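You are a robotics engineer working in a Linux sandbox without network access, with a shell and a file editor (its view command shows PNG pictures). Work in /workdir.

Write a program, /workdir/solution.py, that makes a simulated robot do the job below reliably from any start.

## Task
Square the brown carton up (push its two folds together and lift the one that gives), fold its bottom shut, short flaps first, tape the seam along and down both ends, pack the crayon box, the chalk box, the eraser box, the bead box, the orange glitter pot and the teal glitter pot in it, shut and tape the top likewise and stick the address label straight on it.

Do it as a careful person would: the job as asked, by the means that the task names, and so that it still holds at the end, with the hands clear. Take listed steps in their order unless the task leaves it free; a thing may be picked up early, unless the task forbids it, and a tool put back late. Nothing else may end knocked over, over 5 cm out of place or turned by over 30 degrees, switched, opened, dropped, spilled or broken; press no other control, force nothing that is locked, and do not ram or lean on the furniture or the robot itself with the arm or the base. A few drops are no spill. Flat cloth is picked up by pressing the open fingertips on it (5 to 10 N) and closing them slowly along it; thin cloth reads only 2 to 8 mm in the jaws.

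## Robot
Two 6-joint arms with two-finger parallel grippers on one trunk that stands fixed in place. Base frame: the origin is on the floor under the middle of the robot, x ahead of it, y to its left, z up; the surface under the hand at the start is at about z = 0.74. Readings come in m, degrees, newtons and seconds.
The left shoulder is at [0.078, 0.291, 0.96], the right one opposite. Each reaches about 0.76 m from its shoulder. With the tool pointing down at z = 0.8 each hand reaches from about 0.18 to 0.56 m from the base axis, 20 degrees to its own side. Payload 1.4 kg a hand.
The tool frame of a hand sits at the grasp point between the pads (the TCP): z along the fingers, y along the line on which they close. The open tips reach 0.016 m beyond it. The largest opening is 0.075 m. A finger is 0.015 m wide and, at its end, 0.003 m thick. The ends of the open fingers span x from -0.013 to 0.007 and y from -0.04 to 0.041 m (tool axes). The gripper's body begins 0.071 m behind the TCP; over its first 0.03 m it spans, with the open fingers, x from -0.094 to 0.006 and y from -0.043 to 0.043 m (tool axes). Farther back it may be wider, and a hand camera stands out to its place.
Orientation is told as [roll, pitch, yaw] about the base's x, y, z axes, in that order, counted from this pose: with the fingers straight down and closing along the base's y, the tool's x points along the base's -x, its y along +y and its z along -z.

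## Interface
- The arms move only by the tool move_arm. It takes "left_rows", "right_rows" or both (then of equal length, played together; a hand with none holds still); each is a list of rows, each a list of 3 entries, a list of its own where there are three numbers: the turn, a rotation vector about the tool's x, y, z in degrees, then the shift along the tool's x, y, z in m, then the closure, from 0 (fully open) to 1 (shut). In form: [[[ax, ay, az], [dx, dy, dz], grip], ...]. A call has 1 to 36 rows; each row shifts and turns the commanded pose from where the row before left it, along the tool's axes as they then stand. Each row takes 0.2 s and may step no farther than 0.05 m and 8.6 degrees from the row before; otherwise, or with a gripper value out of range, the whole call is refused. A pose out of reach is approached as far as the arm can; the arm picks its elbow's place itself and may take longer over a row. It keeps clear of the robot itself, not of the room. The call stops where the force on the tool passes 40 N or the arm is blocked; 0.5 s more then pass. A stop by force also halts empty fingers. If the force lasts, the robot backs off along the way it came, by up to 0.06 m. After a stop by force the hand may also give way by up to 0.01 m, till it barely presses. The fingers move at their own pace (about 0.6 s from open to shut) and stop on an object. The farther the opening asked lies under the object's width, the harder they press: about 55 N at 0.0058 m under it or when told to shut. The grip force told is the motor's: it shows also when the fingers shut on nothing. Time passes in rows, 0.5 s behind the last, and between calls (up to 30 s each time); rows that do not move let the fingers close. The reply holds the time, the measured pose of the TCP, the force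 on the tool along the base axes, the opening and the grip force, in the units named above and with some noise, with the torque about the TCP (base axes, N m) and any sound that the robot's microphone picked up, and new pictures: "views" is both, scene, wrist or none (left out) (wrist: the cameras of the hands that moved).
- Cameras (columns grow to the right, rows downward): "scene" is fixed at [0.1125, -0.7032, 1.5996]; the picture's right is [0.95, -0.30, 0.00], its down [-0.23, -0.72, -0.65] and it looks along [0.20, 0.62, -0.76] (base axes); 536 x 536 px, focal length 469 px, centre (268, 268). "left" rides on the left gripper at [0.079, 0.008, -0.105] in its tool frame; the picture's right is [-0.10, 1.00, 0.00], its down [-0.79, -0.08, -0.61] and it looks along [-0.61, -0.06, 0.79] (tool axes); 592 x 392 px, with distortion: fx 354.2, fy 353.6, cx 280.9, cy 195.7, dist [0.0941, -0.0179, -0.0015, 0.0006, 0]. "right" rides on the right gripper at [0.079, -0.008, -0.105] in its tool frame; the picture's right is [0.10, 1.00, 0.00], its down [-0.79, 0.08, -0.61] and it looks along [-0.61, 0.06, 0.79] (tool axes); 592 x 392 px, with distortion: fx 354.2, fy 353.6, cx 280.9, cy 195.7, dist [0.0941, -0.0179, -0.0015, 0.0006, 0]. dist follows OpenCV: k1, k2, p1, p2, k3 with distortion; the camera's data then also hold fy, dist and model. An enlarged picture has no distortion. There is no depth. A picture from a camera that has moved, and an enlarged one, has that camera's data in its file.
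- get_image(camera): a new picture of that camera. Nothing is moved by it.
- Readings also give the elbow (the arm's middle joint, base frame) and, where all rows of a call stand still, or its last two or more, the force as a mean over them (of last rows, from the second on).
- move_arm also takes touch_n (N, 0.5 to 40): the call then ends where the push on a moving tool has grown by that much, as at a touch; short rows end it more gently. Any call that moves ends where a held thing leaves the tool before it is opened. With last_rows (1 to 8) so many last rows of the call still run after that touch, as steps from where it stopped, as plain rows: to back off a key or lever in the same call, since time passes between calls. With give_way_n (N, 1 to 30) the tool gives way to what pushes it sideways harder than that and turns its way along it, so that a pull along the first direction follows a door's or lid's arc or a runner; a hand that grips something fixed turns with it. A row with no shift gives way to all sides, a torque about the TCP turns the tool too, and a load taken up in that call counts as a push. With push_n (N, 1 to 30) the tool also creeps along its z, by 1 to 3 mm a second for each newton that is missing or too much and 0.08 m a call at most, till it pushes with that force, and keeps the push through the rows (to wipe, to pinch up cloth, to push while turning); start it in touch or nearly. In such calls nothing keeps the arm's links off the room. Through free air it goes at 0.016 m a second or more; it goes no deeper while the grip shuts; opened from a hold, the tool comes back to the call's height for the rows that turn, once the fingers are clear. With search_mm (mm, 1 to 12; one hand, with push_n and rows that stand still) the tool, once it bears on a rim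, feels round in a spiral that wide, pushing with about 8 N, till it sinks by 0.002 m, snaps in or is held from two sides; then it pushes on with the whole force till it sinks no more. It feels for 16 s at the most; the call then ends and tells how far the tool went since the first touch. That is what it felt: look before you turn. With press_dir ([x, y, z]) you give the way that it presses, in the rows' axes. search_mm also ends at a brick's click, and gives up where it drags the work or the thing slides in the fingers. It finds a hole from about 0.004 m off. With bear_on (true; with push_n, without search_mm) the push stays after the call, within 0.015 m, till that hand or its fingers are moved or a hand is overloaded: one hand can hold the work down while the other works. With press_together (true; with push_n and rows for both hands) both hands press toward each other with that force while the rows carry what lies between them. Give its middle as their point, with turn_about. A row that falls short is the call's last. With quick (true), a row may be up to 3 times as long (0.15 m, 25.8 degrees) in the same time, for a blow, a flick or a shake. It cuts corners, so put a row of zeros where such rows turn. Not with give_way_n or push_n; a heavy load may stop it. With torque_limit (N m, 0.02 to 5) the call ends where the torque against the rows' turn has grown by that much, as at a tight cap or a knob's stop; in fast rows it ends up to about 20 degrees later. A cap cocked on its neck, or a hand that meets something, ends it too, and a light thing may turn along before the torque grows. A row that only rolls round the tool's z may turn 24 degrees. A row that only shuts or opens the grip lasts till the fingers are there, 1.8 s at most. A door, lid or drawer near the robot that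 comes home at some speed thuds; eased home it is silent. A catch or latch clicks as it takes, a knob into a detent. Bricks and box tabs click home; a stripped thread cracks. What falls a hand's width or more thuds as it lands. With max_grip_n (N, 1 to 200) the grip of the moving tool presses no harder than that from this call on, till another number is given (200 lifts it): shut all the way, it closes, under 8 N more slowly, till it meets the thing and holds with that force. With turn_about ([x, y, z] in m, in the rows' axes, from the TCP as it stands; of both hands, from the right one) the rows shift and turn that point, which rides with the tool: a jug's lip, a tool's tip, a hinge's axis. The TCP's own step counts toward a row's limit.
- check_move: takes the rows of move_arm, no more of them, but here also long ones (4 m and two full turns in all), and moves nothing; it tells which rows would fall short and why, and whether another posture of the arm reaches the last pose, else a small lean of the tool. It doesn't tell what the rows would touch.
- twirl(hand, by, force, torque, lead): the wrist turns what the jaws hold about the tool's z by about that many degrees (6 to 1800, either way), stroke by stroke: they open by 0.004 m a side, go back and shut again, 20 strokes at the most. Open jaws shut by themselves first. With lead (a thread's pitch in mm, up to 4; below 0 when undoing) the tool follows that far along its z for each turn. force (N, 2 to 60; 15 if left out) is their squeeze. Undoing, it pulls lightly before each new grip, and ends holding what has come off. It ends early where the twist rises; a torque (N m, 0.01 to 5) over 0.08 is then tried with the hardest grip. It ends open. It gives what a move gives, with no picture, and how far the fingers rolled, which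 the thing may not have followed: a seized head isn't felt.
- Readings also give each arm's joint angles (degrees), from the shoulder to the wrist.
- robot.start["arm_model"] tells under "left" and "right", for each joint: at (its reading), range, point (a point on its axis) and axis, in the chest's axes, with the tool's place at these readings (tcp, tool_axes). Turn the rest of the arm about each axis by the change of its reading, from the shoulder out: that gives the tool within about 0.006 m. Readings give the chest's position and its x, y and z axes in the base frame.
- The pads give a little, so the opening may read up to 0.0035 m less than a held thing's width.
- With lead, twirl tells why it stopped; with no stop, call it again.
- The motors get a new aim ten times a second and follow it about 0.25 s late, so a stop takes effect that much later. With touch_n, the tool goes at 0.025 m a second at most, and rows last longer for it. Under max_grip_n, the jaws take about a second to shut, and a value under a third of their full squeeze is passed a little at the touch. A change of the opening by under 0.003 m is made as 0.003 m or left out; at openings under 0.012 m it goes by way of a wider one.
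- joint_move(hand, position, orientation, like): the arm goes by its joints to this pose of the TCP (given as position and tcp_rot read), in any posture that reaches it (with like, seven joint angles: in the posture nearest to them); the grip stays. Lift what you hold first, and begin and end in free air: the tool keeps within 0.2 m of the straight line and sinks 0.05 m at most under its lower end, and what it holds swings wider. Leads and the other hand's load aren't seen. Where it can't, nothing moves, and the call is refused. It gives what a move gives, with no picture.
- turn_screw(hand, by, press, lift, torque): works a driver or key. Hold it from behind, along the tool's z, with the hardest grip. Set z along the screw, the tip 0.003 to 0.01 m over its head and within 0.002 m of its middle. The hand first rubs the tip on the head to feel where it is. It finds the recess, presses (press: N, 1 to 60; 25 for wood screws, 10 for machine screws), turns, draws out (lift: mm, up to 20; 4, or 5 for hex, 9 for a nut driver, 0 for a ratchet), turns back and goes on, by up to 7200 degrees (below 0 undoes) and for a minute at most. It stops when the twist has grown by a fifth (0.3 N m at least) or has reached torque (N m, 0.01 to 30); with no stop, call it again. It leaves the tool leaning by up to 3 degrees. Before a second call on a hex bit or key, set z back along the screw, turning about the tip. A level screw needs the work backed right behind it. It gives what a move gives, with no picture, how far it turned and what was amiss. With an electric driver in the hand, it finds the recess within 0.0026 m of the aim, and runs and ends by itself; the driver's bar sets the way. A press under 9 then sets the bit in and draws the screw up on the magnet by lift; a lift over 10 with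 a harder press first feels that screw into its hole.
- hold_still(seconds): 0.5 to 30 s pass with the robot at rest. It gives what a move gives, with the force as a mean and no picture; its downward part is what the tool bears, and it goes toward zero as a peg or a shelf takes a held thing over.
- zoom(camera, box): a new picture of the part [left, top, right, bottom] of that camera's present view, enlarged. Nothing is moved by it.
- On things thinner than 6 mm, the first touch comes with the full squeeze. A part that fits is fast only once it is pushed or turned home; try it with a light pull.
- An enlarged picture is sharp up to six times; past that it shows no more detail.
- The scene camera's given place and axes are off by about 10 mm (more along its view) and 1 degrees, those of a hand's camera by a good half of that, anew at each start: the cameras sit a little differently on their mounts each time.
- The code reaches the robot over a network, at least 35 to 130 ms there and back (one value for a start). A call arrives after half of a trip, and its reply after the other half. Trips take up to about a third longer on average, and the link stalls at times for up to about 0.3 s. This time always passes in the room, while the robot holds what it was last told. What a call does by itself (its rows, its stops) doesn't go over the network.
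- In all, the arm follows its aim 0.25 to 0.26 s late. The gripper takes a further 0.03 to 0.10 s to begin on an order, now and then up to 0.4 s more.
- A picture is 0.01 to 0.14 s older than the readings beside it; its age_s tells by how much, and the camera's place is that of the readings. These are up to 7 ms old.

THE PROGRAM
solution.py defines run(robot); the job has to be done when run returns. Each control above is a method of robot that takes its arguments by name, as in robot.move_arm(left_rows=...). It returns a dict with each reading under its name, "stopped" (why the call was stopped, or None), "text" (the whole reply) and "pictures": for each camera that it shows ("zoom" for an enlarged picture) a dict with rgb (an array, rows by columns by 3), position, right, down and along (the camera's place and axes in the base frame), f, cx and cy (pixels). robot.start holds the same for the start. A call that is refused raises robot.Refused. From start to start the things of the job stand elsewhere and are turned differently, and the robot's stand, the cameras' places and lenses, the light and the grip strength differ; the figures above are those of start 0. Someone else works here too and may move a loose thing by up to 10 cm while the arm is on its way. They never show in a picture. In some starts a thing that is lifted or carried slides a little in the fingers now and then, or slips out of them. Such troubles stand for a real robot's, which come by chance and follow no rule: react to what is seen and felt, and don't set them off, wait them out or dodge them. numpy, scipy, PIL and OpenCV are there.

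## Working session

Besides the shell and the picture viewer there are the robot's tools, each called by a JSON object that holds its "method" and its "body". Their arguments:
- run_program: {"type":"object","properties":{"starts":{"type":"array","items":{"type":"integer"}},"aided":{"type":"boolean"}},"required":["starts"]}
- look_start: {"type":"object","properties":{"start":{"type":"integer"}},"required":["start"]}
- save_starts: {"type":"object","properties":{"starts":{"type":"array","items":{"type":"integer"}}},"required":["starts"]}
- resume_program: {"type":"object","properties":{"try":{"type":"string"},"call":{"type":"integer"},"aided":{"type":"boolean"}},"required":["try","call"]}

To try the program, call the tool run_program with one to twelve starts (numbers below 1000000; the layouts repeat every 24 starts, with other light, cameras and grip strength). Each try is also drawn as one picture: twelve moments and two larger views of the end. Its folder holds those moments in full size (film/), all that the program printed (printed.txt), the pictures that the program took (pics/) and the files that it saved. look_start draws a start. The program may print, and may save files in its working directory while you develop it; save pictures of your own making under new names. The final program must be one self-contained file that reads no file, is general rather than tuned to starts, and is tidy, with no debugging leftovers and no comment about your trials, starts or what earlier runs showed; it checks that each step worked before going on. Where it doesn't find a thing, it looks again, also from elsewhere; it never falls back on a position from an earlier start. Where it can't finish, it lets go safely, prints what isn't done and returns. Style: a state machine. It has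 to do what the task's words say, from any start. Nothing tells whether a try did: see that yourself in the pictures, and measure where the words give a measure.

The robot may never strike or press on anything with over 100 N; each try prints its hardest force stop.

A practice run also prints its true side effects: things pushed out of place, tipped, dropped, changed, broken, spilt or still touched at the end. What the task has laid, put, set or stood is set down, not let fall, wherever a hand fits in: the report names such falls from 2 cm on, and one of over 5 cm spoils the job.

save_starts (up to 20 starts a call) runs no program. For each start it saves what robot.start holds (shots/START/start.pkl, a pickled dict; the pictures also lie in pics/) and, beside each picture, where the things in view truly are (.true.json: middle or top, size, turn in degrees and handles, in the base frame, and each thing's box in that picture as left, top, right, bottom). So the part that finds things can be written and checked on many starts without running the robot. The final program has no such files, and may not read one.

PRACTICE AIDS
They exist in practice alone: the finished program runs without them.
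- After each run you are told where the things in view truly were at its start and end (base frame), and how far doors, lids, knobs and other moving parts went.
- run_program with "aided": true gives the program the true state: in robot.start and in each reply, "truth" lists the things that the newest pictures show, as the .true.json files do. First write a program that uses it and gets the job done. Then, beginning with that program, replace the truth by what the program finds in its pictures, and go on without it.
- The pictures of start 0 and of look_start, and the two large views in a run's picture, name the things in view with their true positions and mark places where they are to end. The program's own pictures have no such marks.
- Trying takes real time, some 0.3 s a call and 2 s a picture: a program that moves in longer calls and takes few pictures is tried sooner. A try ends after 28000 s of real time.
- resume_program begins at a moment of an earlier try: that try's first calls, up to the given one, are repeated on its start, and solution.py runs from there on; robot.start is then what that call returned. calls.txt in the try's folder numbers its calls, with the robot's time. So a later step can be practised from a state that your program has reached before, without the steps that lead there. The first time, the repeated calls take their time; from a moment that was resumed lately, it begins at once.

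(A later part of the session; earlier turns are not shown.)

```bash
cd /workdir && python3 - <<'E'
s=open('src/g2_flaps.py').read()
s=s[:s.index("def shut_flaps")]+'''class Folding:
    """The plan for shutting the upper flaps, and its steps."""

    def __init__(self, body, carton):
        self.carton = carton
        self.shorts_down = carton.folded([NEAR, FAR], 90)
        self.one_down = self.shorts_down.folded([LEFT], 90)
        longs = [carton.flap(LEFT), carton.flap(RIGHT)]
        self.foot_keys = far_keys(carton.upper[FAR], (90, .046), (96, .045), (97, .052))
        stance, self.foot = best_stance(body, carton, FAR, self.foot_keys, longs, lambda o: 4000 * o[0] - 2 * o[2])
        self.lift = [claw(carton, FAR, stance, *key, 40)
                     for key in ((80, .05, HEEL), (45, FLAP, ARCH), (25, FLAP + .035, ARCH))]
        self.toe_keys = near_keys(carton.upper[NEAR])
        _, self.toe = best_stance(body, carton, NEAR, self.toe_keys, longs, lambda o: 4000 * o[0])
        q = body.right.angles(stack([self.toe[-1], self.foot[-1], self.lift[-1]]))

        keys = pinch_keys(carton.upper[LEFT], 15, 33, 52, 69) + [clear_of(69, .02)]
        hold, self.turn = best_hold(body, "left", LEFT, keys, [self.shorts_down], holds(-9, -7), q[[0, 1, 1, 1, 2]])
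        self.fork = [astride(carton, LEFT, (along,) + hold[1:], Key(0, 0, .035, radius, True))
                     for along, radius in ((-.078, .05), (-.07, .012), (-.068, -.006))]

        keys = pinch_keys(carton.upper[RIGHT], 20, 45, 65) + [Key(35, 35, .03, .045, True), clear_of(35)]
        _, self.lean = best_hold(body, "left", RIGHT, keys, [self.one_down], holds(5, 9))
        self.span = [astride(carton, RIGHT, SPAN, Key(angle, 0, .07, radius))
                     for angle, radius in ((20, .056), (45, .055), (70, .048), (90, .041))]
        pin = [carton.on_flap(LEFT, angle, radius, .06) for angle, radius in ((69, .048), (90, .04))]
        partners = body.left.angles(stack([*self.turn[5:], self.lean[1], self.lean[4], self.span[0], self.span[-1]]))
        R = body.attitude("right", pin, [carton.flap(RIGHT), carton.flap(RIGHT, 1, 45)], [self.one_down.flap(LEFT)], partners)
        self.pin = [tip_at(point, R) for point in pin]

    def short_flaps(self, body):
        """The right claw folds the near flap, a left finger takes it over, and the claw then stands on both."""
        press_flap(body, self.carton, NEAR, self.toe_keys, self.toe); dbg("near")
        body.things["carton"] = self.carton.folded([NEAR], 90)
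        body.approach("left", self.turn[0], closure(.035), 0)
        body.move([self.fork[0], (self.fork[1], -1 * Z), (self.fork[2], -5 * Z)], speed=.06)
        body.move(right=[(self.toe[-2].shifted(.015 * Z), FREE), self.toe[3]], speed=.1)
        press_flap(body, self.carton, FAR, self.foot_keys[:-1], self.foot[:-1]); dbg("toe")
        body.right.presses_at = (TOE + HEEL) / 2
        body.move((self.turn[1], FREE), (self.foot[-1], -5 * Z), speed=.08); dbg("foot")

    def left_flap(self, body):
        """The left hand turns the left flap over the short ones, and a right fingertip pins it."""
        body.move(left=[1, 1, 1, 1, self.turn[2], (self.turn[3], -2 * Z)], speed=.05, spin=25)
        body.move(right=[(pose, FREE) for pose in self.lift], speed=.08, spin=25)
        body.bear("left", [(pose, -3 * Z) for pose in self.turn[4:6]]); dbg("68")
        body.things["carton"] = self.shorts_down.folded([LEFT], 69)
        body.right.presses_at = TIP
        body.approach("right", self.pin[0].shifted(.03 * Z), 1, 0); arms("above")
        body.move(right=(self.pin[0], -5 * Z), speed=.06); dbg("on")
        body.move(left=[(closure(.02), FREE)] * 2 + [self.turn[6], drawn_back(self.turn[6], .02)], speed=.08); dbg("out")
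        body.move(right=(self.pin[1], -6 * Z), speed=.04); arms("flat")
        body.move(right=-12 * Z); dbg("pinned")
        body.things["carton"] = self.one_down

    def right_flap(self, body):
        """The left hand leans the right flap in, presses it down and holds both long flaps with its open jaws."""
        body.approach("left", self.lean[0], closure(.045), 0)
        body.move(left=[self.lean[1], 1, 1, 1, 1, *self.lean[2:6], *[closure(.045)] * 3, self.lean[6]], speed=.08, spin=30)
        body.things["carton"] = self.one_down.folded([RIGHT], 32); dbg("leaned")
        body.approach("left", self.span[0].shifted(.04 * Z), closure(.07), 0)
        pushes = [force * self.carton.flap_frame(RIGHT, 1, angle).R[:, 0] for angle, force in ((20, 0), (45, 1), (70, 4), (90, 4))]
        body.move(left=[*zip(self.span, pushes), -14 * Z], speed=.06); dbg("both")
        body.things["carton"] = self.one_down.folded([RIGHT], 90)
        body.move(right=[FREE, body.right.aimed.shifted(.04 * Z)], speed=.1)
'''
open('src/g2_flaps.py','w').write(s)
s=open('dev/devlib.py').read()
s=s.replace("f%s w%.0f' % (h[0],","f%s w%.0f F%.0f L%s' % (h[0],").replace("1000*b.arms[h].width) for","1000*b.arms[h].width, norm(SPY.last[h+'_wrist_force']), ints(10*b.arms[h].lead[1:4])) for")
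s=s.replace("'truth'))]","'truth', 'stops so far'))]")
s+='''def dbg(t): arms(t); true_carton(SPY.job.C,t)
'''
open('dev/devlib.py','w').write(s)
s=open('dev/x45.py').read()
s=s.replace("""    def dbg(t): arms(t); true_carton(job.C,t)
""","")
s=s.replace("""        shut_flaps(body,sq(job.C),dbg); C=see('shut')""","""        job.F=Folding(body,sq(job.C)); job.F.short_flaps(body); checkpoint('shorts'); state='shorts'
    if state=='shorts':
        job.F.left_flap(body); checkpoint('left'); state='left'
        if body.interrupted or now('back bottom flap')<80: return
    if state=='left':
        job.F.right_flap(body); C=see('shut')""")
open('dev/x45.py','w').write(s)
E
dev/b.sh dev/x45.py runs/072_start14/ck_0180_creased.pkl
```

```text
resume: runs/072_start14/ck_0180_creased.pkl
```

{"method": "resume_program", "body": {"try": "072_start14", "call": 180, "aided": true}}

```text
start 14: the program ran to its end; ended at 369 s after 33 calls; force stops 0; side effects: mailing back bottom is still touched; mailing front bottom is still touched; picture: runs/074_start14/film.png
truly, at the start (base frame, m): brown carton middle [0.458, 0.111, 0.742], turned -97.0 degrees; crayon box middle [0.397, 0.357, 0.75], turned -139.0 degrees; brown carton inside top [0.419, 0.116, 0.818], turned -97.0 degrees; chalk box middle [0.515, 0.395, 0.752], turned -133.0 degrees; eraser box middle [0.652, 0.281, 0.754], turned -88.0 degrees; bead box middle [0.668, 0.488, 0.755], turned 157.0 degrees; orange glitter pot middle [0.612, 0.379, 0.761], turned -89.0 degrees; teal glitter pot middle [0.458, 0.507, 0.761], turned 27.0 degrees; address label middle [0.58, -0.406, 0.815], turned -89.0 degrees; brown carton back bottom flap middle [0.357, -0.027, 0.751], turned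 to 0.0 degrees (shut 90.0, open 0.0); brown carton back wall middle [0.44, -0.037, 0.751], turned to 178.0 degrees (shut 90.0, open 0.0); brown carton front bottom flap middle [0.375, 0.122, 0.742], turned to 0.0 degrees (shut 90.0, open 0.0); brown carton left bottom flap middle [0.383, 0.151, 0.748], turned to 0.0 degrees (shut 90.0, open 0.0); brown carton left wall middle [0.462, 0.141, 0.748], turned to 2.0 degrees (shut 90.0, open 0.0); brown carton back top flap middle [0.523, -0.048, 0.751], turned to 0.0 degrees (shut 90.0, open 0.0); brown carton front top flap middle [0.542, 0.101, 0.742], turned to 0.0 degrees (shut 90.0, open 0.0)
truly, at the end (base frame, m): brown carton middle [0.424, -0.104, 0.864], turned -38.0 degrees; crayon box middle [0.397, 0.357, 0.75], turned -139.0 degrees; brown carton inside top [0.47, -0.043, 0.904], turned -38.0 degrees; chalk box middle [0.515, 0.395, 0.752], turned -133.0 degrees; eraser box middle [0.652, 0.281, 0.754], turned -88.0 degrees; bead box middle [0.668, 0.488, 0.755], turned 157.0 degrees; orange glitter pot middle [0.612, 0.379, 0.761], turned -89.0 degrees; teal glitter pot middle [0.458, 0.507, 0.761], turned 27.0 degrees; brown carton left bottom flap middle [0.416, -0.001, 0.906], turned to 88.0 degrees (shut 90.0, open 0.0); brown carton left wall middle [0.387, 0.022, 0.862], turned to 89.5 degrees (shut 90.0, open 0.0); brown carton back bottom flap middle [0.496, -0.011, 0.925], turned to 66.9 degrees (shut 90.0, open 0.0); brown carton front bottom flap middle [0.421, -0.104, 0.947], turned to -1.7 degrees (shut 90.0, open 0.0); brown carton right bottom flap middle [0.525, -0.085, 0.909], turned to 88.4 degrees (shut 90.0, open 0.0); brown carton back wall middle [0.519, 0.017, 0.865], turned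 to 90.5 degrees (shut 90.0, open 0.0); brown carton left top flap middle [0.389, 0.022, 0.782], turned to -1.3 degrees (shut 90.0, open 0.0); brown carton right wall middle [0.556, -0.109, 0.867], turned to 89.5 degrees (shut 90.0, open 0.0)
truly, parts that move: brown carton back bottom flap turns from 90 (shut) to 0 (open) degrees: 0 at the start, -10.3 to 66.9 on the way, 66.9 at the end; brown carton back wall turns from 90 (shut) to 0 (open) degrees: 178 at the start, 90.4 to 178 on the way, 90.5 at the end; brown carton front bottom flap turns from 90 (shut) to 0 (open) degrees: 0 at the start, -1.7 to 0 on the way, -1.7 at the end; brown carton left bottom flap turns from 90 (shut) to 0 (open) degrees: 0 at the start, 0 to 113.5 on the way, 88 at the end; brown carton left wall turns from 90 (shut) to 0 (open) degrees: 2 at the start, 2 to 89.6 on the way, 89.5 at the end; brown carton back top flap turns from 90 (shut) to 0 (open) degrees: 0 at the start, 0 to 1.2 on the way, 1.2 at the end; brown carton front top flap turns from 90 (shut) to 0 (open) degrees: 0 at the start, 0 to 0 on the way, 0 at the end; brown carton right bottom flap turns from 90 (shut) to 0 (open) degrees: 63.4 at the start, 63.4 to 121.8 on the way, 88.4 at the end
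failed: ", line 758, in travel
    raise Trouble(f"the {hand} arm cannot reach")
<run_path>.Trouble: the right arm cannot reach
```

```bash
cd /workdir && dev/l.sh 4 0.6 pinned hold cut taped clamped1 half1 down1 free1 half2 down2 upright > tmp/o.txt 2>/dev/null; sed -n '/ foot /,$p' tmp/o.txt | grep -v "heard: rip" | cut -c1-220
```

```text
#207 t360 foot l (464,70,949) e(2,0,-3) r(0,-1,0) f(-10,7,6) w35 F3 L(-10,-9,10) | r (467,3,899) e(9,-5,-4) r(-1,-2,0) f(-1,2,-6) w0 F12 L(-10,9,-10)
   #208 foot  Kb:-10 Fb:0 Lb:96 Rb:120 tube (478,-42,861) yaw -35 th 88
== shorts #208 t360 wall 51
#212 t369 68 l (431,33,926) e(-1,2,2) r(-3,0,1) f(-6,2,0) w2 F6 L(10,9,-10) | r (483,-11,989) e(-2,2,-11) r(-1,2,0) f(1,-1,3) w0 F2 L(-10,-2,-10)
   #213 68  Kb:67 Fb:-2 Lb:88 Rb:88 tube (471,-44,864) yaw -38 axis (2,-1,-100) th 90
Traceback (most recent call last):
  File "solution.py", line 1569, in run
    experiment(job, job.body, state)
    ~~~~~~~~~~^^^^^^^^^^^^^^^^^^^^^^
  File "solution.py", line 1625, in experiment
    job.F.left_flap(body); checkpoint('left'); state='left'
    ~~~~~~~~~~~~~~~^^^^^^
  File "solution.py", line 1243, in left_flap
    body.approach("right", self.pin[0].shifted(.03 * Z), 1, 0); arms("above")
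    ~~~~~~~~~~~~~^^^^^^^^^^^^^^^^^^^^^^^^^^^^^^^^^^^^^^^^^^^^^
  File "solution.py", line 784, in approach
    if self.travel(hand, drawn_back(pose, back), grip):
       ~~~~~~~~~~~^^^^^^^^^^^^^^^^^^^^^^^^^^^^^^^^^^^^
  File "solution.py", line 758, in travel
    raise Trouble(f"the {hand} arm cannot reach")
<run_path>.Trouble: the right arm cannot reach

end #213 t369 wall 65
```

View /workdir/tmp/m.png

```text
The path /workdir/tmp/m.png does not exist. Please provide a valid path.
```

```bash
cd /workdir && head -8 runs/074_start14/log.txt | cut -c1-200; head -6 runs/073_start14/log.txt | cut -c1-200; cat > tmp/t.py <<'E'
import sys; sys.path.insert(0,'/workdir/dev')
from off import *
import lib, itertools; lib.ints=ints
b=fake_body()
C=standing(.48,-.052,-38,upper=(0,63,0,-10)); F=Folding(b,C)
why(b,'right',[F.pin[0].shifted(.03*Z),*F.pin],[F.one_down.flap(LEFT),C.flap(RIGHT),C.flap(RIGHT,1,45)],0)
E
cat src/*.py > tmp/lib.py; python3 tmp/t.py
```

```text
  stance F (0.015, 21, -10) (23,20,20,21,21,16,17,16)
  stance N (0.015, 12, -5) (37,29,28,27,25,17,19,18)
  hold left L (-0.09, 64, -1) (48,39,36,27,29,17,17)
  hold left R (0.05, -36, 1) (41,52,60,37,19,47,45)
  attitude right (15,12,16,16,16,16,16,16,20,20,17,20,20,20) (10,58,-81)
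#190 t334 near l (244,565,934) e(2,3,0) r(0,0,0) f(0,-1,-1) w50 F3 L(10,-9,10) | r (427,4,906) e(-10,3,0) r(2,3,1) f(1,1,-9) w0 F10 L(-10,9,-10)
   #191 near  Kb:-10 Fb:0 Lb:95 Rb:78 Lt:-1 Kw:91 Lw:89 in (480,-52,901) -38.0 F (432,-112,861) tilt 90
    tube (480,-52,861) yaw -38 axis (0,0,-100) th 89 n8 res 0.8
  stance F (0.015, 21, -10) (23,20,20,21,21,16,17,16)
  stance N (0.015, 12, -5) (37,29,28,27,25,17,19,18)
  hold left L (-0.09, 64, -1) (48,39,36,27,29,17,17)
  hold left R (0.05, -36, 1) (41,52,60,37,19,47,45)
  attitude right (19,13,11,20,20,20,20,20,20,22,22,21,22,22,22,22,22,19,22,22,22) (10,58,-81)
#190 t334 near l (244,565,934) e(2,3,0) r(0,0,0) f(0,-1,-1) w50 | r (427,3,907) e(-11,2,1) r(1,3,1) f(2,1,-9) w0
  stance F (0.015, 21, -10) (23,21,21,21,21,18,17,16)
  stance N (0.015, 12, -5) (37,29,28,27,25,18,19,18)
  hold left L (-0.09, 64, -1) (31,29,26,25,29,17,17)
  hold left R (0.05, -36, 1) (41,51,59,37,19,47,44)
  attitude right (15,11,19,19,19,19,19,19,23,23,16,22,23,23) (10,58,-81)
    j(19,55,27,76,58,-55):3 o1 b40 24 | j(19,51,43,65,58,-55):19 o1 b40 10 | j(19,51,47,61,58,-55):23 o0 b18 1
```

```bash
cd /workdir && python3 - <<'E'
s=open('src/b_arm.py').read()
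s=s.replace("np.minimum(q[..., 2] - 24, 78","np.minimum((q[..., 2] - 24) / 2, 78")
open('src/b_arm.py','w').write(s)
s=open('src/g2_flaps.py').read()
s=s.replace("""R = body.attitude("right", pin, [carton.flap(RIGHT), carton.flap(RIGHT, 1, 45)], [self.one_down.flap(LEFT)], partners)""","""R = body.attitude("right", [pin[0] + .03 * Z, *pin], [carton.flap(RIGHT), carton.flap(RIGHT, 1, 45)],
                          [self.one_down.flap(LEFT)], partners)""")
open('src/g2_flaps.py','w').write(s)
s=open('src/g3_tape.py').read()
s=s.replace('body.attitude("left", [point], ','body.attitude("left", [point + .03 * Z, point], ')
open('src/g3_tape.py','w').write(s)
s=open('src/d_body.py').read()
s=s.replace("""self.ease(hand, tip_at(point, ATTITUDES[chosen]), width=0, partner=q) for point in points for q in partners]""","""self.ease(hand, tip_at(points[-1], ATTITUDES[chosen]), width=0, partner=q) for q in partners]""")
open('src/d_body.py','w').write(s)
E
cat src/*.py > tmp/lib.py; cat > tmp/t.py <<'E'
import sys; sys.path.insert(0,'/workdir/dev')
from off import *
import lib, itertools; lib.ints=ints
b=fake_body()
for C in (standing(.48,-.052,-38,upper=(0,63,0,-10)),standing(.51,-.07,-38,upper=(0,63,0,-10)),standing(.48,-.052,-38,lower=SHUT)):
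  F=Folding(b,C)
  why(b,'right',[F.pin[0].shifted(.03*Z),*F.pin],[F.one_down.flap(LEFT),C.flap(RIGHT),C.flap(RIGHT,1,45)],0)
  why(b,'right',F.foot[::3],[],0)
E
python3 tmp/t.py
```

```text
  stance F (0.02, 24, -10) (20,16,17,17,17,15,15,15)
  stance N (0.01, 9, -5) (26,26,24,22,19,14,17,18)
  hold left L (-0.09, 64, -1) (32,28,25,25,29,17,17)
  hold left R (0.05, -36, 1) (22,28,32,36,19,34,30)
  attitude right (13,15,8,18,18,18,18,18,18) (29,51,-81)
    j(19,44,50,56,66,-5):13 o1 b40 29 | j(19,43,58,48,66,-5):17 o1 b40 10 | j(19,44,61,45,66,-5):18 o0 b18 0
    j(20,46,64,56,40,62):20 | j(19,51,57,62,41,59):17 | j(20,56,53,66,43,60):15
  stance F (0.01, 24, -10) (15,9,10,10,10,7,7,6)
  stance N (0.02, 18, -5) (27,26,24,22,19,15,15,15)
  hold left L (-0.09, 64, -1) (30,28,25,23,29,17,17)
  hold left R (0.05, -40, 1) (20,26,29,34,22,32,28)
  attitude right (7,13,5,14,14,13,14,14,14) (29,51,-81)
    j(18,50,39,61,66,-36):7 o1 b40 26 | j(18,47,50,52,66,-36):13 o1 b40 12 | j(18,48,53,49,66,-36):14 o1 b39 -0
    j(16,52,53,66,40,56):15 | j(15,59,44,72,41,54):10 | j(16,64,38,76,43,55):7
  stance F (0.02, 24, -10) (11,9,16,20,21,18,16,15)
  stance N (-0.005, 3, 0) (28,24,23,20,19,14,16,16)
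  hold left L (-0.08, 64, -1) (18,20,17,17,24,8,-4)
  hold left R (0.05, -36, 1) (31,34,37,37,19,39,36)
  attitude right (15,15,11,19,19,19,19,19,19) (10,58,-81)
    j(19,49,55,54,58,-55):15 o1 b40 24 | j(19,50,61,48,58,-55):18 o1 b40 10 | j(19,52,62,45,58,-55):19 o0 b18 1
    j(12,60,45,63,35,49):11 | j(17,55,64,50,39,57):20 | j(20,61,61,53,43,60):19
```

```bash
cd /workdir && dev/b.sh dev/x45.py runs/072_start14/ck_0180_creased.pkl
```

```text
resume: runs/072_start14/ck_0180_creased.pkl
```

{"method": "resume_program", "body": {"try": "072_start14", "call": 180, "aided": true}}

```text
start 14: the program ran to its end; ended at 589 s after 153 calls; force stops 0; side effects: none; picture: runs/075_start14/film.png
truly, at the start (base frame, m): brown carton middle [0.458, 0.111, 0.742], turned -97.0 degrees; crayon box middle [0.397, 0.357, 0.75], turned -139.0 degrees; brown carton inside top [0.419, 0.116, 0.818], turned -97.0 degrees; chalk box middle [0.515, 0.395, 0.752], turned -133.0 degrees; eraser box middle [0.652, 0.281, 0.754], turned -88.0 degrees; bead box middle [0.668, 0.488, 0.755], turned 157.0 degrees; orange glitter pot middle [0.612, 0.379, 0.761], turned -89.0 degrees; teal glitter pot middle [0.458, 0.507, 0.761], turned 27.0 degrees; address label middle [0.58, -0.406, 0.815], turned -89.0 degrees; brown carton back bottom flap middle [0.357, -0.027, 0.751], turned to 0.0 degrees (shut 90.0, open 0.0); brown carton back wall middle [0.44, -0.037, 0.751], turned to 178.0 degrees (shut 90.0, open 0.0); brown carton front bottom flap middle [0.375, 0.122, 0.742], turned to 0.0 degrees (shut 90.0, open 0.0); brown carton left bottom flap middle [0.383, 0.151, 0.748], turned to 0.0 degrees (shut 90.0, open 0.0); brown carton left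 wall middle [0.462, 0.141, 0.748], turned to 2.0 degrees (shut 90.0, open 0.0); brown carton back top flap middle [0.523, -0.048, 0.751], turned to 0.0 degrees (shut 90.0, open 0.0); brown carton front top flap middle [0.542, 0.101, 0.742], turned to 0.0 degrees (shut 90.0, open 0.0)
truly, at the end (base frame, m): brown carton middle [0.409, -0.096, 0.861], turned -36.0 degrees; crayon box middle [0.397, 0.357, 0.75], turned -139.0 degrees; brown carton inside top [0.455, -0.034, 0.901], turned -36.0 degrees; chalk box middle [0.515, 0.395, 0.752], turned -133.0 degrees; eraser box middle [0.652, 0.281, 0.754], turned -88.0 degrees; bead box middle [0.668, 0.488, 0.755], turned 157.0 degrees; orange glitter pot middle [0.612, 0.379, 0.761], turned -89.0 degrees; teal glitter pot middle [0.458, 0.507, 0.761], turned 27.0 degrees; address label middle [0.58, -0.406, 0.815], turned -89.0 degrees; brown carton left bottom flap middle [0.399, 0.007, 0.903], turned to 89.9 degrees (shut 90.0, open 0.0); brown carton left wall middle [0.368, 0.029, 0.861], turned to 90.1 degrees (shut 90.0, open 0.0); brown carton back bottom flap middle [0.477, -0.002, 0.907], turned to 90.2 degrees (shut 90.0, open 0.0); brown carton back wall middle [0.5, 0.029, 0.861], turned to 89.9 degrees (shut 90.0, open 0.0); red tape gun middle [0.317, -0.499, 0.769], turned 48.0 degrees; brown carton front bottom flap middle [0.432, -0.065, 0.907], turned to 90.2 degrees (shut 90.0, open 0.0); brown carton left top flap middle [0.368, 0.03, 0.782], turned to -1.2 degrees (shut 90.0, open 0.0)
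truly, parts that move: brown carton back bottom flap turns from 90 (shut) to 0 (open) degrees: 0 at the start, -10.3 to 90.3 on the way, 90.2 at the end; brown carton back wall turns from 90 (shut) to 0 (open) degrees: 178 at the start, 89.5 to 178 on the way, 89.9 at the end; brown carton front bottom flap turns from 90 (shut) to 0 (open) degrees: 0 at the start, 0 to 90.3 on the way, 90.2 at the end; brown carton left bottom flap turns from 90 (shut) to 0 (open) degrees: 0 at the start, 0 to 117.2 on the way, 89.9 at the end; brown carton left wall turns from 90 (shut) to 0 (open) degrees: 2 at the start, 2 to 90.5 on the way, 90.1 at the end; brown carton back top flap turns from 90 (shut) to 0 (open) degrees: 0 at the start, 0 to 1.4 on the way, 1.2 at the end; brown carton front top flap turns from 90 (shut) to 0 (open) degrees: 0 at the start, 0 to 1.3 on the way, 1.2 at the end; brown carton right bottom flap turns from 90 (shut) to 0 (open) degrees: 63.4 at the start, 63.4 to 118.2 on the way, 89.9 at the end
```

```bash
cd /workdir && dev/l.sh 4 0.6 pinned hold cut taped clamped1 half1 down1 free1 half2 down2 upright > tmp/o.txt 2>/dev/null; sed -n '/ foot /,$p' tmp/o.txt | grep -v "heard: rip" | cut -c1-220
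```

```text
#210 t363 foot l (465,72,952) e(2,1,0) r(0,-1,0) f(-7,5,4) w35 F3 L(-10,-9,10) | r (462,-1,897) e(7,-5,-7) r(-1,-1,0) f(0,2,-6) w0 F9 L(-10,9,-10)
   #211 foot  Kb:-10 Fb:0 Lb:100 Rb:118 tube (480,-50,861) yaw -37 th 90
== shorts #211 t363 wall 52
#215 t371 68 l (431,28,927) e(0,-3,3) r(-2,0,0) f(-4,2,0) w2 F5 L(10,9,-10) | r (483,-15,997) e(1,2,-3) r(0,0,0) f(0,-1,3) w0 F4 L(-10,-9,-10)
   #216 68  Kb:68 Fb:0 Lb:88 Rb:88 tube (479,-48,862) yaw -38 th 90
#220 t380 above l (430,30,927) e(-1,-1,3) r(-1,0,0) f(-3,2,-1) w2 F5 L(10,9,-10) | r (548,-63,958) e(0,0,0) r(0,0,0) f(0,1,-2) w0 F9 L(10,-14,8)
#221 t381 on l (429,30,925) e(-2,-2,2) r(0,0,0) f(-2,2,-2) w2 F4 L(10,9,-10) | r (555,-60,933) e(7,3,5) r(0,-1,0) f(1,0,-6) w0 F10 L(-10,9,-10)
   #222 on  Kb:70 Fb:0 Lb:88 Rb:88 tube (477,-47,861) yaw -38 th 90
#223 t384 out l (387,3,942) e(1,0,-1) r(0,0,0) f(-4,2,-1) w20 F5 L(-10,9,10) | r (556,-59,932) e(7,4,4) r(0,-1,0) f(0,0,-5) w0 F10 L(-10,9,-10)
   #224 out  Kb:70 Fb:0 Lb:89 Rb:88 tube (475,-49,861) yaw -39 th 90
#225 t385 flat l (386,4,941) e(0,1,-2) r(0,0,0) f(-3,1,0) w20 F5 L(-10,9,10) | r (556,-59,916) e(6,2,4) r(0,-2,0) f(1,1,-9) w0 F10 L(10,9,-10)
#226 t386 pinned l (386,4,941) e(0,1,-2) r(0,0,0) f(-3,1,0) w20 F5 L(-10,9,10) | r (556,-58,916) e(6,2,4) r(1,-2,0) f(1,1,-15) w0 F13 L(10,9,-10)
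   #227 pinned  Kb:90 Fb:0 Lb:90 Rb:90 tube (475,-48,861) yaw -39 th 90
== left #227 t386 wall 90
#232 t404 leaned l (427,-43,975) e(1,-2,-7) r(0,0,0) f(-2,4,3) w45 F4 L(-8,-9,10) | r (557,-57,916) e(7,4,4) r(1,-2,0) f(1,0,-14) w0 F14 L(10,9,-10)
   #233 leaned  Kb:90 Fb:29 Lb:90 Rb:90 tube (476,-46,861) yaw -39 th 90
#238 t415 both l (423,-24,919) e(-2,-15,10) r(-4,-1,-2) f(4,-2,-17) w70 F17 L(17,9,-10) | r (558,-56,916) e(7,4,4) r(1,-2,0) f(1,1,-14) w0 F12 L(10,9,-10)
   #239 both  Kb:90 Fb:86 Lb:90 Rb:90 tube (476,-46,861) yaw -39 th 90
#240 t417 shut l (430,-17,918) e(5,-8,9) r(-2,-2,-1) f(2,-1,-16) w70 F16 L(17,9,-10) | r (556,-59,961) e(6,2,10) r(1,-2,0) f(0,0,-3) w0 F10 L(10,-9,10)
   #241 shut  Kb:90 Fb:90 Lb:90 Rb:90 tube (477,-46,861) yaw -39 th 90
== shut #241 t417 wall 134
== held #249 t432 wall 154
  #255 (-121,-45,-15,3,0) (-114,2,-46) trim (0,-1,1)
  #256 (-114,-45,-15,5,0) (-114,1,-45) trim (0,-2,1)
  #257 (-114,-30,-15,5,0) (-114,0,-38) trim (0,-2,5)
  #258 (-114,-15,-15,5,0) (-113,-1,-19) trim (0,-1,7)
  #259 (-114,-6,-10,4,0) (-101,-4,12) trim (0,1,-3)
  #260 (-99,12,-5,1,-3) (-75,6,14) trim (-13,-2,-4)
  #261 (-65,12,9,0,-6) (-69,-2,14) trim (2,-1,-4)
  #262 (-40,12,15,0,-6) (-43,0,14) trim (4,-1,-4)
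  #263 (-20,12,20,0,-6) (-19,-1,13) trim (4,0,-4)
#263 t457 begun l (432,-15,918) e(7,-6,9) r(-2,-2,0) f(0,-1,-15) w70 F15 L(17,9,-10) | r (476,-14,1119) e(0,-2,6) r(0,-1,0) f(0,0,-5) w22 F6 L(-20,9,-10)
   #264 begun  Kb:90 Fb:90 Lb:90 Rb:90 tube (475,-45,861) yaw -39 th 90
  attitude left (16,17,12,17,17,17,13) (-15,-85,-50)
#268 t472 hold l (512,1,917) e(-3,0,6) r(-1,1,0) f(3,-3,-19) w0 F22 L(14,9,-10) | r (474,-15,1119) e(-1,-2,5) r(0,-1,0) f(-1,0,-5) w22 F6 L(-20,9,-10)
   #269 hold  Kb:90 Fb:90 Lb:90 Rb:90 tube (475,-45,861) yaw -39 th 90
  #270 (10,12,28,0,-6) (11,2,13) trim (3,-2,-4)
  #271 (45,12,36,0,-6) (44,1,13) trim (4,-2,-4)
  #272 (75,12,44,0,-6) (71,-4,13) trim (6,0,-4)
  #273 (99,12,50,0,-6) (97,0,13) trim (7,0,-4)
  #274 (107,13,52,0,-3) (111,2,12) trim (4,-1,-4)
  #275 (111,13,52,0,-3) (118,0,6) trim (0,-1,-4)
  #276 (115,13,52,0,-3) (117,0,6) trim (-2,-1,-4)
  #277 (117,-6,52,-4,0) (116,-6,8) trim (0,3,-13)
  #278 (116,-12,52,-5,0) (73,20,13) trim (0,-9,-25)
  #279 (116,-28,52,-5,0) (58,8,14) trim (0,-14,-25)
  #280 (116,-45,52,-5,0) (56,0,13) trim (0,-14,-25)
  #281 (116,-45,40,-5,0) (41,-13,14) trim (0,-6,-25)
  #282 (116,-45,30,-5,0) (39,-21,16) trim (0,6,-25)
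  #283 (116,-45,20,-5,0) (36,-27,17) trim (0,22,-25)
  #284 t494 move_arm !!  heard: snap
#284 t494 cut l (512,1,917) e(-2,0,6) r(-1,1,0) f(2,-3,-20) w0 F23 L(14,9,-10) | r (329,78,1128) e(2,1,-3) r(1,0,0) f(-6,-5,6) w22 F8 L(-10,-9,10)
   #285 cut  Kb:90 Fb:90 Lb:90 Rb:90 tube (475,-45,861) yaw -39 th 90
#295 t523 taped l (245,566,929) e(3,4,-5) r(0,0,0) f(-1,0,2) w0 F4 L(-10,9,10) | r (241,-560,929) e(-1,1,-5) r(1,0,-1) f(1,0,9) w50 F3 L(-10,-9,10)
   #296 taped  tube (475,-46,861) yaw -39 th 90
== taped #296 t523 wall 308
  turn 225 [30 30 30 30 25 25 20] (17,24,27,27,30,27,20)
  attitude left (17,17,17) (13,-73,-67)
#305 t543 clamped l (524,18,844) e(-3,-1,-13) r(0,1,0) f(-3,-6,0) w0 F12 L(-10,9,-9) | r (422,-107,856) e(-1,3,0) r(0,0,0) f(5,6,-1) w60 F9 L(10,-11,10)
   #306 clamped1  Kb:90 Fb:90 Lb:90 Rb:90 tube (474,-46,861) yaw -39 th 90
#307 t546 half l (519,23,879) e(-5,2,-30) r(2,3,1) f(-5,-2,4) w0 F7 L(-10,-9,10) | r (428,-103,920) e(8,5,11) r(1,-4,1) f(0,2,1) w60 F10 L(10,-11,10)
   #308 half1  Kb:90 Fb:90 Lb:90 Rb:90 tube (477,-40,911) yaw -41 axis (-30,-2,-95) th 90
#309 t549 down l (517,22,847) e(-5,0,0) r(1,1,0) f(-2,-5,0) w0 F7 L(10,9,-10) | r (422,-105,845) e(2,1,-2) r(-1,-1,0) f(2,2,3) w60 F5 L(10,9,-10)
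   #310 down1  Kb:90 Fb:90 Lb:90 Rb:90 tube (468,-40,873) yaw -36 axis (-10,2,-99) th 90
   #312 free1  Kb:90 Fb:90 Lb:90 Rb:90 tube (465,-39,861) yaw -38 th 90
  turn 225 [30 30 30 30 25 25 20] (16,22,27,27,30,28,21)
  attitude left (18,18,18) (13,-73,-67)
#317 t566 clamped l (512,26,845) e(-4,0,-12) r(0,2,0) f(-3,-6,0) w0 F8 L(-10,9,-9) | r (411,-99,858) e(-3,5,1) r(0,0,1) f(5,6,-1) w60 F9 L(10,-9,10)
   #318 clamped2  Kb:90 Fb:90 Lb:90 Rb:90 tube (465,-39,862) yaw -39 th 90
#319 t569 half l (509,29,885) e(-4,1,-25) r(2,3,0) f(-4,-3,3) w0 F9 L(-10,-9,10) | r (418,-99,919) e(7,3,10) r(0,-4,1) f(-1,2,2) w60 F10 L(10,-9,10)
   #320 half2  Kb:90 Fb:90 Lb:90 tube (472,-40,908) yaw -45 axis (-52,19,-83) th 90
#321 t572 down l (505,28,848) e(-7,0,1) r(0,1,0) f(-2,-6,-1) w0 F5 L(10,9,-10) | r (412,-100,845) e(1,0,-2) r(-1,-1,0) f(3,3,4) w60 F6 L(10,9,-10)
   #322 down2  Kb:90 Fb:90 Lb:90 Rb:90 tube (459,-35,875) yaw -35 axis (-11,0,-99) th 90
   #324 free2  Kb:90 Fb:90 Lb:90 Rb:90 tube (454,-33,861) yaw -36 th 90
   #327 upright 
== upright #327 t584 wall 374
0.5 20 every row is in reach
0.48 3 every row is in reach
0.46 -13 every row is in reach
0.44 -30 every row is in reach
0.42 -46 every row is in reach
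end #328 t589 wall 378
```

View /workdir/tmp/m.png

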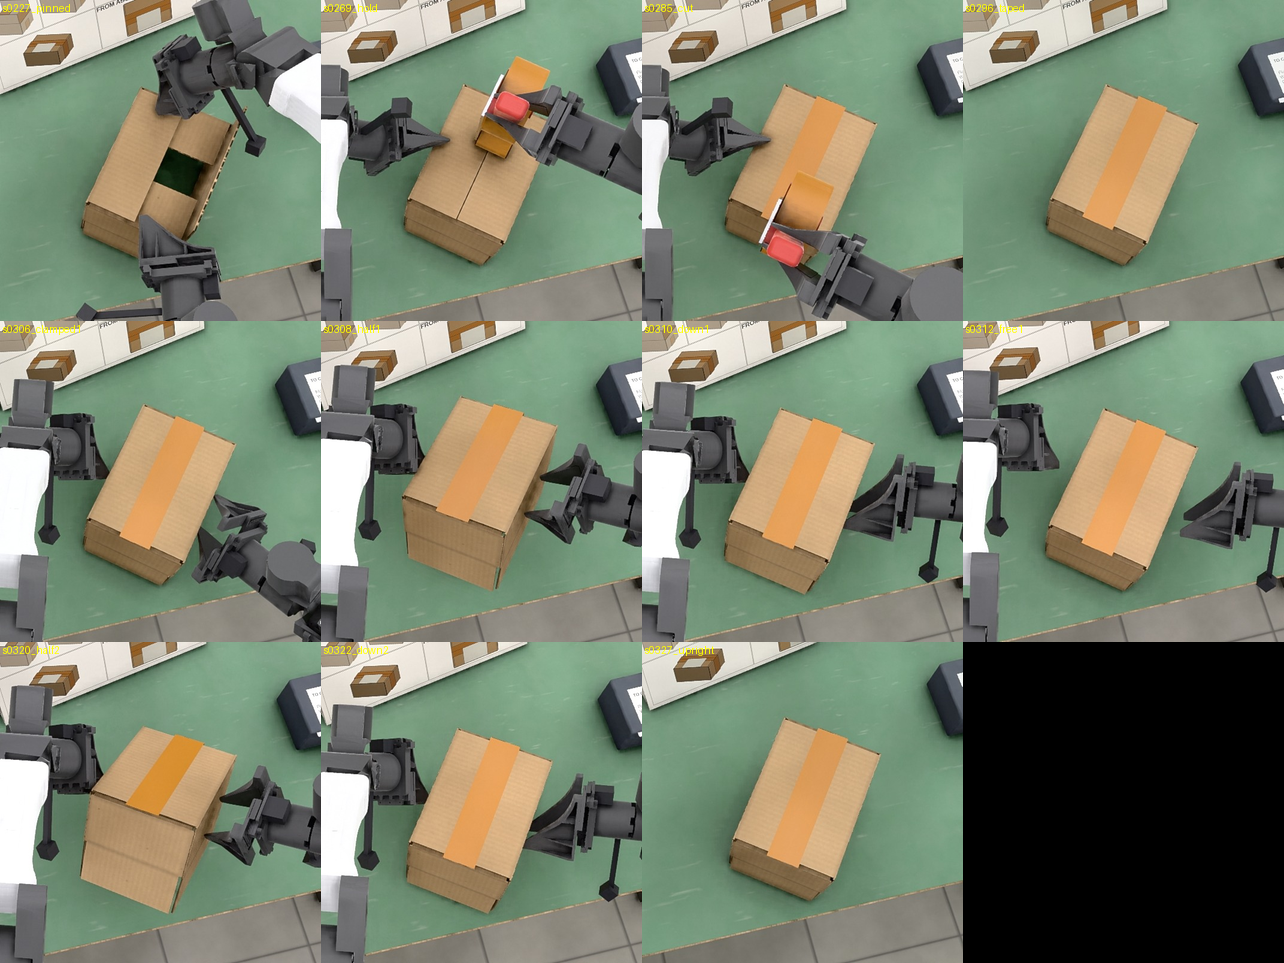

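```bash
cd /workdir
python3 - <<'E'
s=open('src/d_body.py').read()
s=s.replace("""        gaps += [(distance_to(box, middles[:, 4:]) - radii[4:]).min(1) for box in (STAND, MAST)]
""","""        slim = np.minimum(radii[4:], .022)
        gaps += [(distance_to(box, middles[:, 4:]) - slim).min(1) for box in (STAND, MAST)]
""")
open('src/d_body.py','w').write(s)
s=open('src/g3_tape.py').read()
a=s.index("        for x in np.arange(END - .002"); b=s.index("        for lean in (40, 30, 20):")
s=s[:a]+'''        for _ in range(12):
            x, _, z = self.roller
            if z < top - ROLLER_RADIUS - .005:
                break
            round_edge = np.degrees(np.arccos(np.clip(1 - (top - z - .002) / ROLLER_RADIUS, 0, 1)))
            ahead = min(round_edge + 20, 90)
            self.roll(x + .007 * cos(ahead), z - .007 * sin(ahead), 52, -3 * sin(round_edge), -3 * cos(round_edge))
        wall, self.trim[0] = self.roller[0], 0
        for z in (-.02, -.034, -.047):
            self.roll(wall, min(z, self.roller[2]), 52, -5)
'''+s[b:]
s=s.replace("            self.roll(wall, -.045, lean, -5)\n","            self.roll(wall, -.047, lean, -5); dbg('lean%d' % lean)\n")
open('src/g3_tape.py','w').write(s)
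E
cat > src/g4_turn.py <<'E'


# ---------------------------------------------------------------- turning the carton over

AXLE = vec(-.085, 0, .02)


def axle_height(carton, angle):
    """How high the axle is while the carton, turned end over end by this much, touches the table."""
    corners = carton.pose.local(corners_of(carton.hull)) - AXLE
    return -(corners @ rot(Y, angle).T)[:, 2].min()


def turn_over(body, carton):
    """Two fingertips on the long walls make an axle. Lifted by it the carton swings onto its end, and led
    on with a little weight it rolls over the edge onto its bottom."""
    ground = level(*carton.pose.p[:2], TABLE, carton.pose.yaw)
    inward = ground.R[:, 1]
    angles = np.array([0, 15, 32, 54, 54, 64, 76, 88, 98, 108, 120, 140, 160, 180])
    lifts = np.array([0, 0, 0, .015, .015] + [-.005] * 8 + [-.002])
    heights = np.array([axle_height(carton, angle) for angle in angles])
    rolled = np.cumsum(np.r_[0, heights[1:] * np.radians(np.diff(np.clip(angles, 60, 118)))])
    along = AXLE[0] + rolled + (-2 * AXLE[0] - rolled[-1]) * np.minimum(angles / 54, 1)
    axles = ground @ np.c_[along, 0 * along, heights + lifts]
    sweep = block(ground, (-.3, -SHORT / 2 - SKIN, 0), (.2, SHORT / 2 + SKIN, .3))
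    ways = {}
    for hand in HANDS:
        points = axles + SIDE[hand] * (SHORT / 2 + SKIN + .005) * inward
        R = body.attitude(hand, points[[0, 3, 7, 10, 13]], body.solids[:1] + body.surroundings, [sweep], [])
        ways[hand] = [tip_at(point, R) for point in points]
        body.approach(hand, ways[hand][0].shifted(.02 * SIDE[hand] * inward), 1, 0)
    left, right = ways["left"], ways["right"]
    body.move(left[0], right[0], speed=.04)
    body.move([-6 * inward] * 2, [6 * inward] * 2); dbg(0)
    for k in range(1, len(angles)):
        body.move(left[k], right[k], speed=.08); dbg(angles[k])
    body.move([FREE, left[-1].shifted(.025 * inward)], [FREE, right[-1].shifted(-.025 * inward)], speed=.06)
E
python3 - <<'E'
s=open('/workdir/src/d_body.py').read()
s=s.replace('''    @property
    def solids(self):''','''    @property
    def surroundings(self):
        """All things but the carton."""
        return [thing for name, thing in self.things.items() if name != "carton"]

    @property
    def solids(self):''')
open('/workdir/src/d_body.py','w').write(s)
s=open('/workdir/dev/x45.py').read()
a=s.index("        for k in (1,2):")
s=s[:a]+'''        body.things['carton']=C0=job.C
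        global dbg
        def dbg(t): arms(t); job.C=true_carton(job.C,t)
        turn_over(body,C0); dbg('free')
        C=job.C; job.C=body.things['carton']=standing(*C.pose.p[:2],C.pose.yaw+180,lower=SHUT); body.park('left','right'); snap('upright',C.pose.p); checkpoint('upright')
'''
s=s.replace("def experiment(job, body, state):\n","def experiment(job, body, state):\n    global dbg\n").replace("        global dbg\n        def","        def")
s=s.replace("see('taped'); checkpoint('taped')","""see('taped')
        for h,x in (('left',-1),('right',1)):
            try:
                tg=job.C.pose@vec(x*.11,0,.02); c=[body.viewpoint(h,tg,d,R) for R in ATTITUDES[::3] for d in (.2,.28)]
                c=[P for P in c if x*((P@body.eye(h)).p-tg)@job.C.pose.R[:,0]>.09]; e=body.ease(h,stack(c),body.outlines); body.travel(h,c[e.argmax()]); keep(body.look(h),'end'+h); body.park(h)
            except Trouble as t: log(t)
        checkpoint('taped')""")
open('/workdir/dev/x45.py','w').write(s)
E
cat src/*.py > tmp/lib.py; cat > tmp/t.py <<'E'
import sys; sys.path.insert(0,'/workdir/dev')
from off import *
import lib, time; lib.ints=ints
b=fake_body(); b.approach=lambda *a:0; b.move=lambda *a,**k:0; lib.dbg=lambda t:0
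for x,y in ((.475,-.046),(.45,-.05),(.51,-.07)): turn_over(b,standing(x,y,-38,upper=SHUT))
E
python3 tmp/t.py; dev/b.sh dev/x45.py runs/075_start14/ck_0249_held.pkl
```

```text
  attitude left (4,10,4,4,-1) (43,-75,-50)
  attitude right (22,22,22,22,22) (29,51,-81)
  attitude left (13,20,17,6,-5) (15,-85,-50)
  attitude right (21,21,21,21,21) (45,38,-81)
  attitude left (13,21,16,-7,-7) (15,-85,-50)
  attitude right (22,22,22,22,22) (29,51,-81)
resume: runs/075_start14/ck_0249_held.pkl
```

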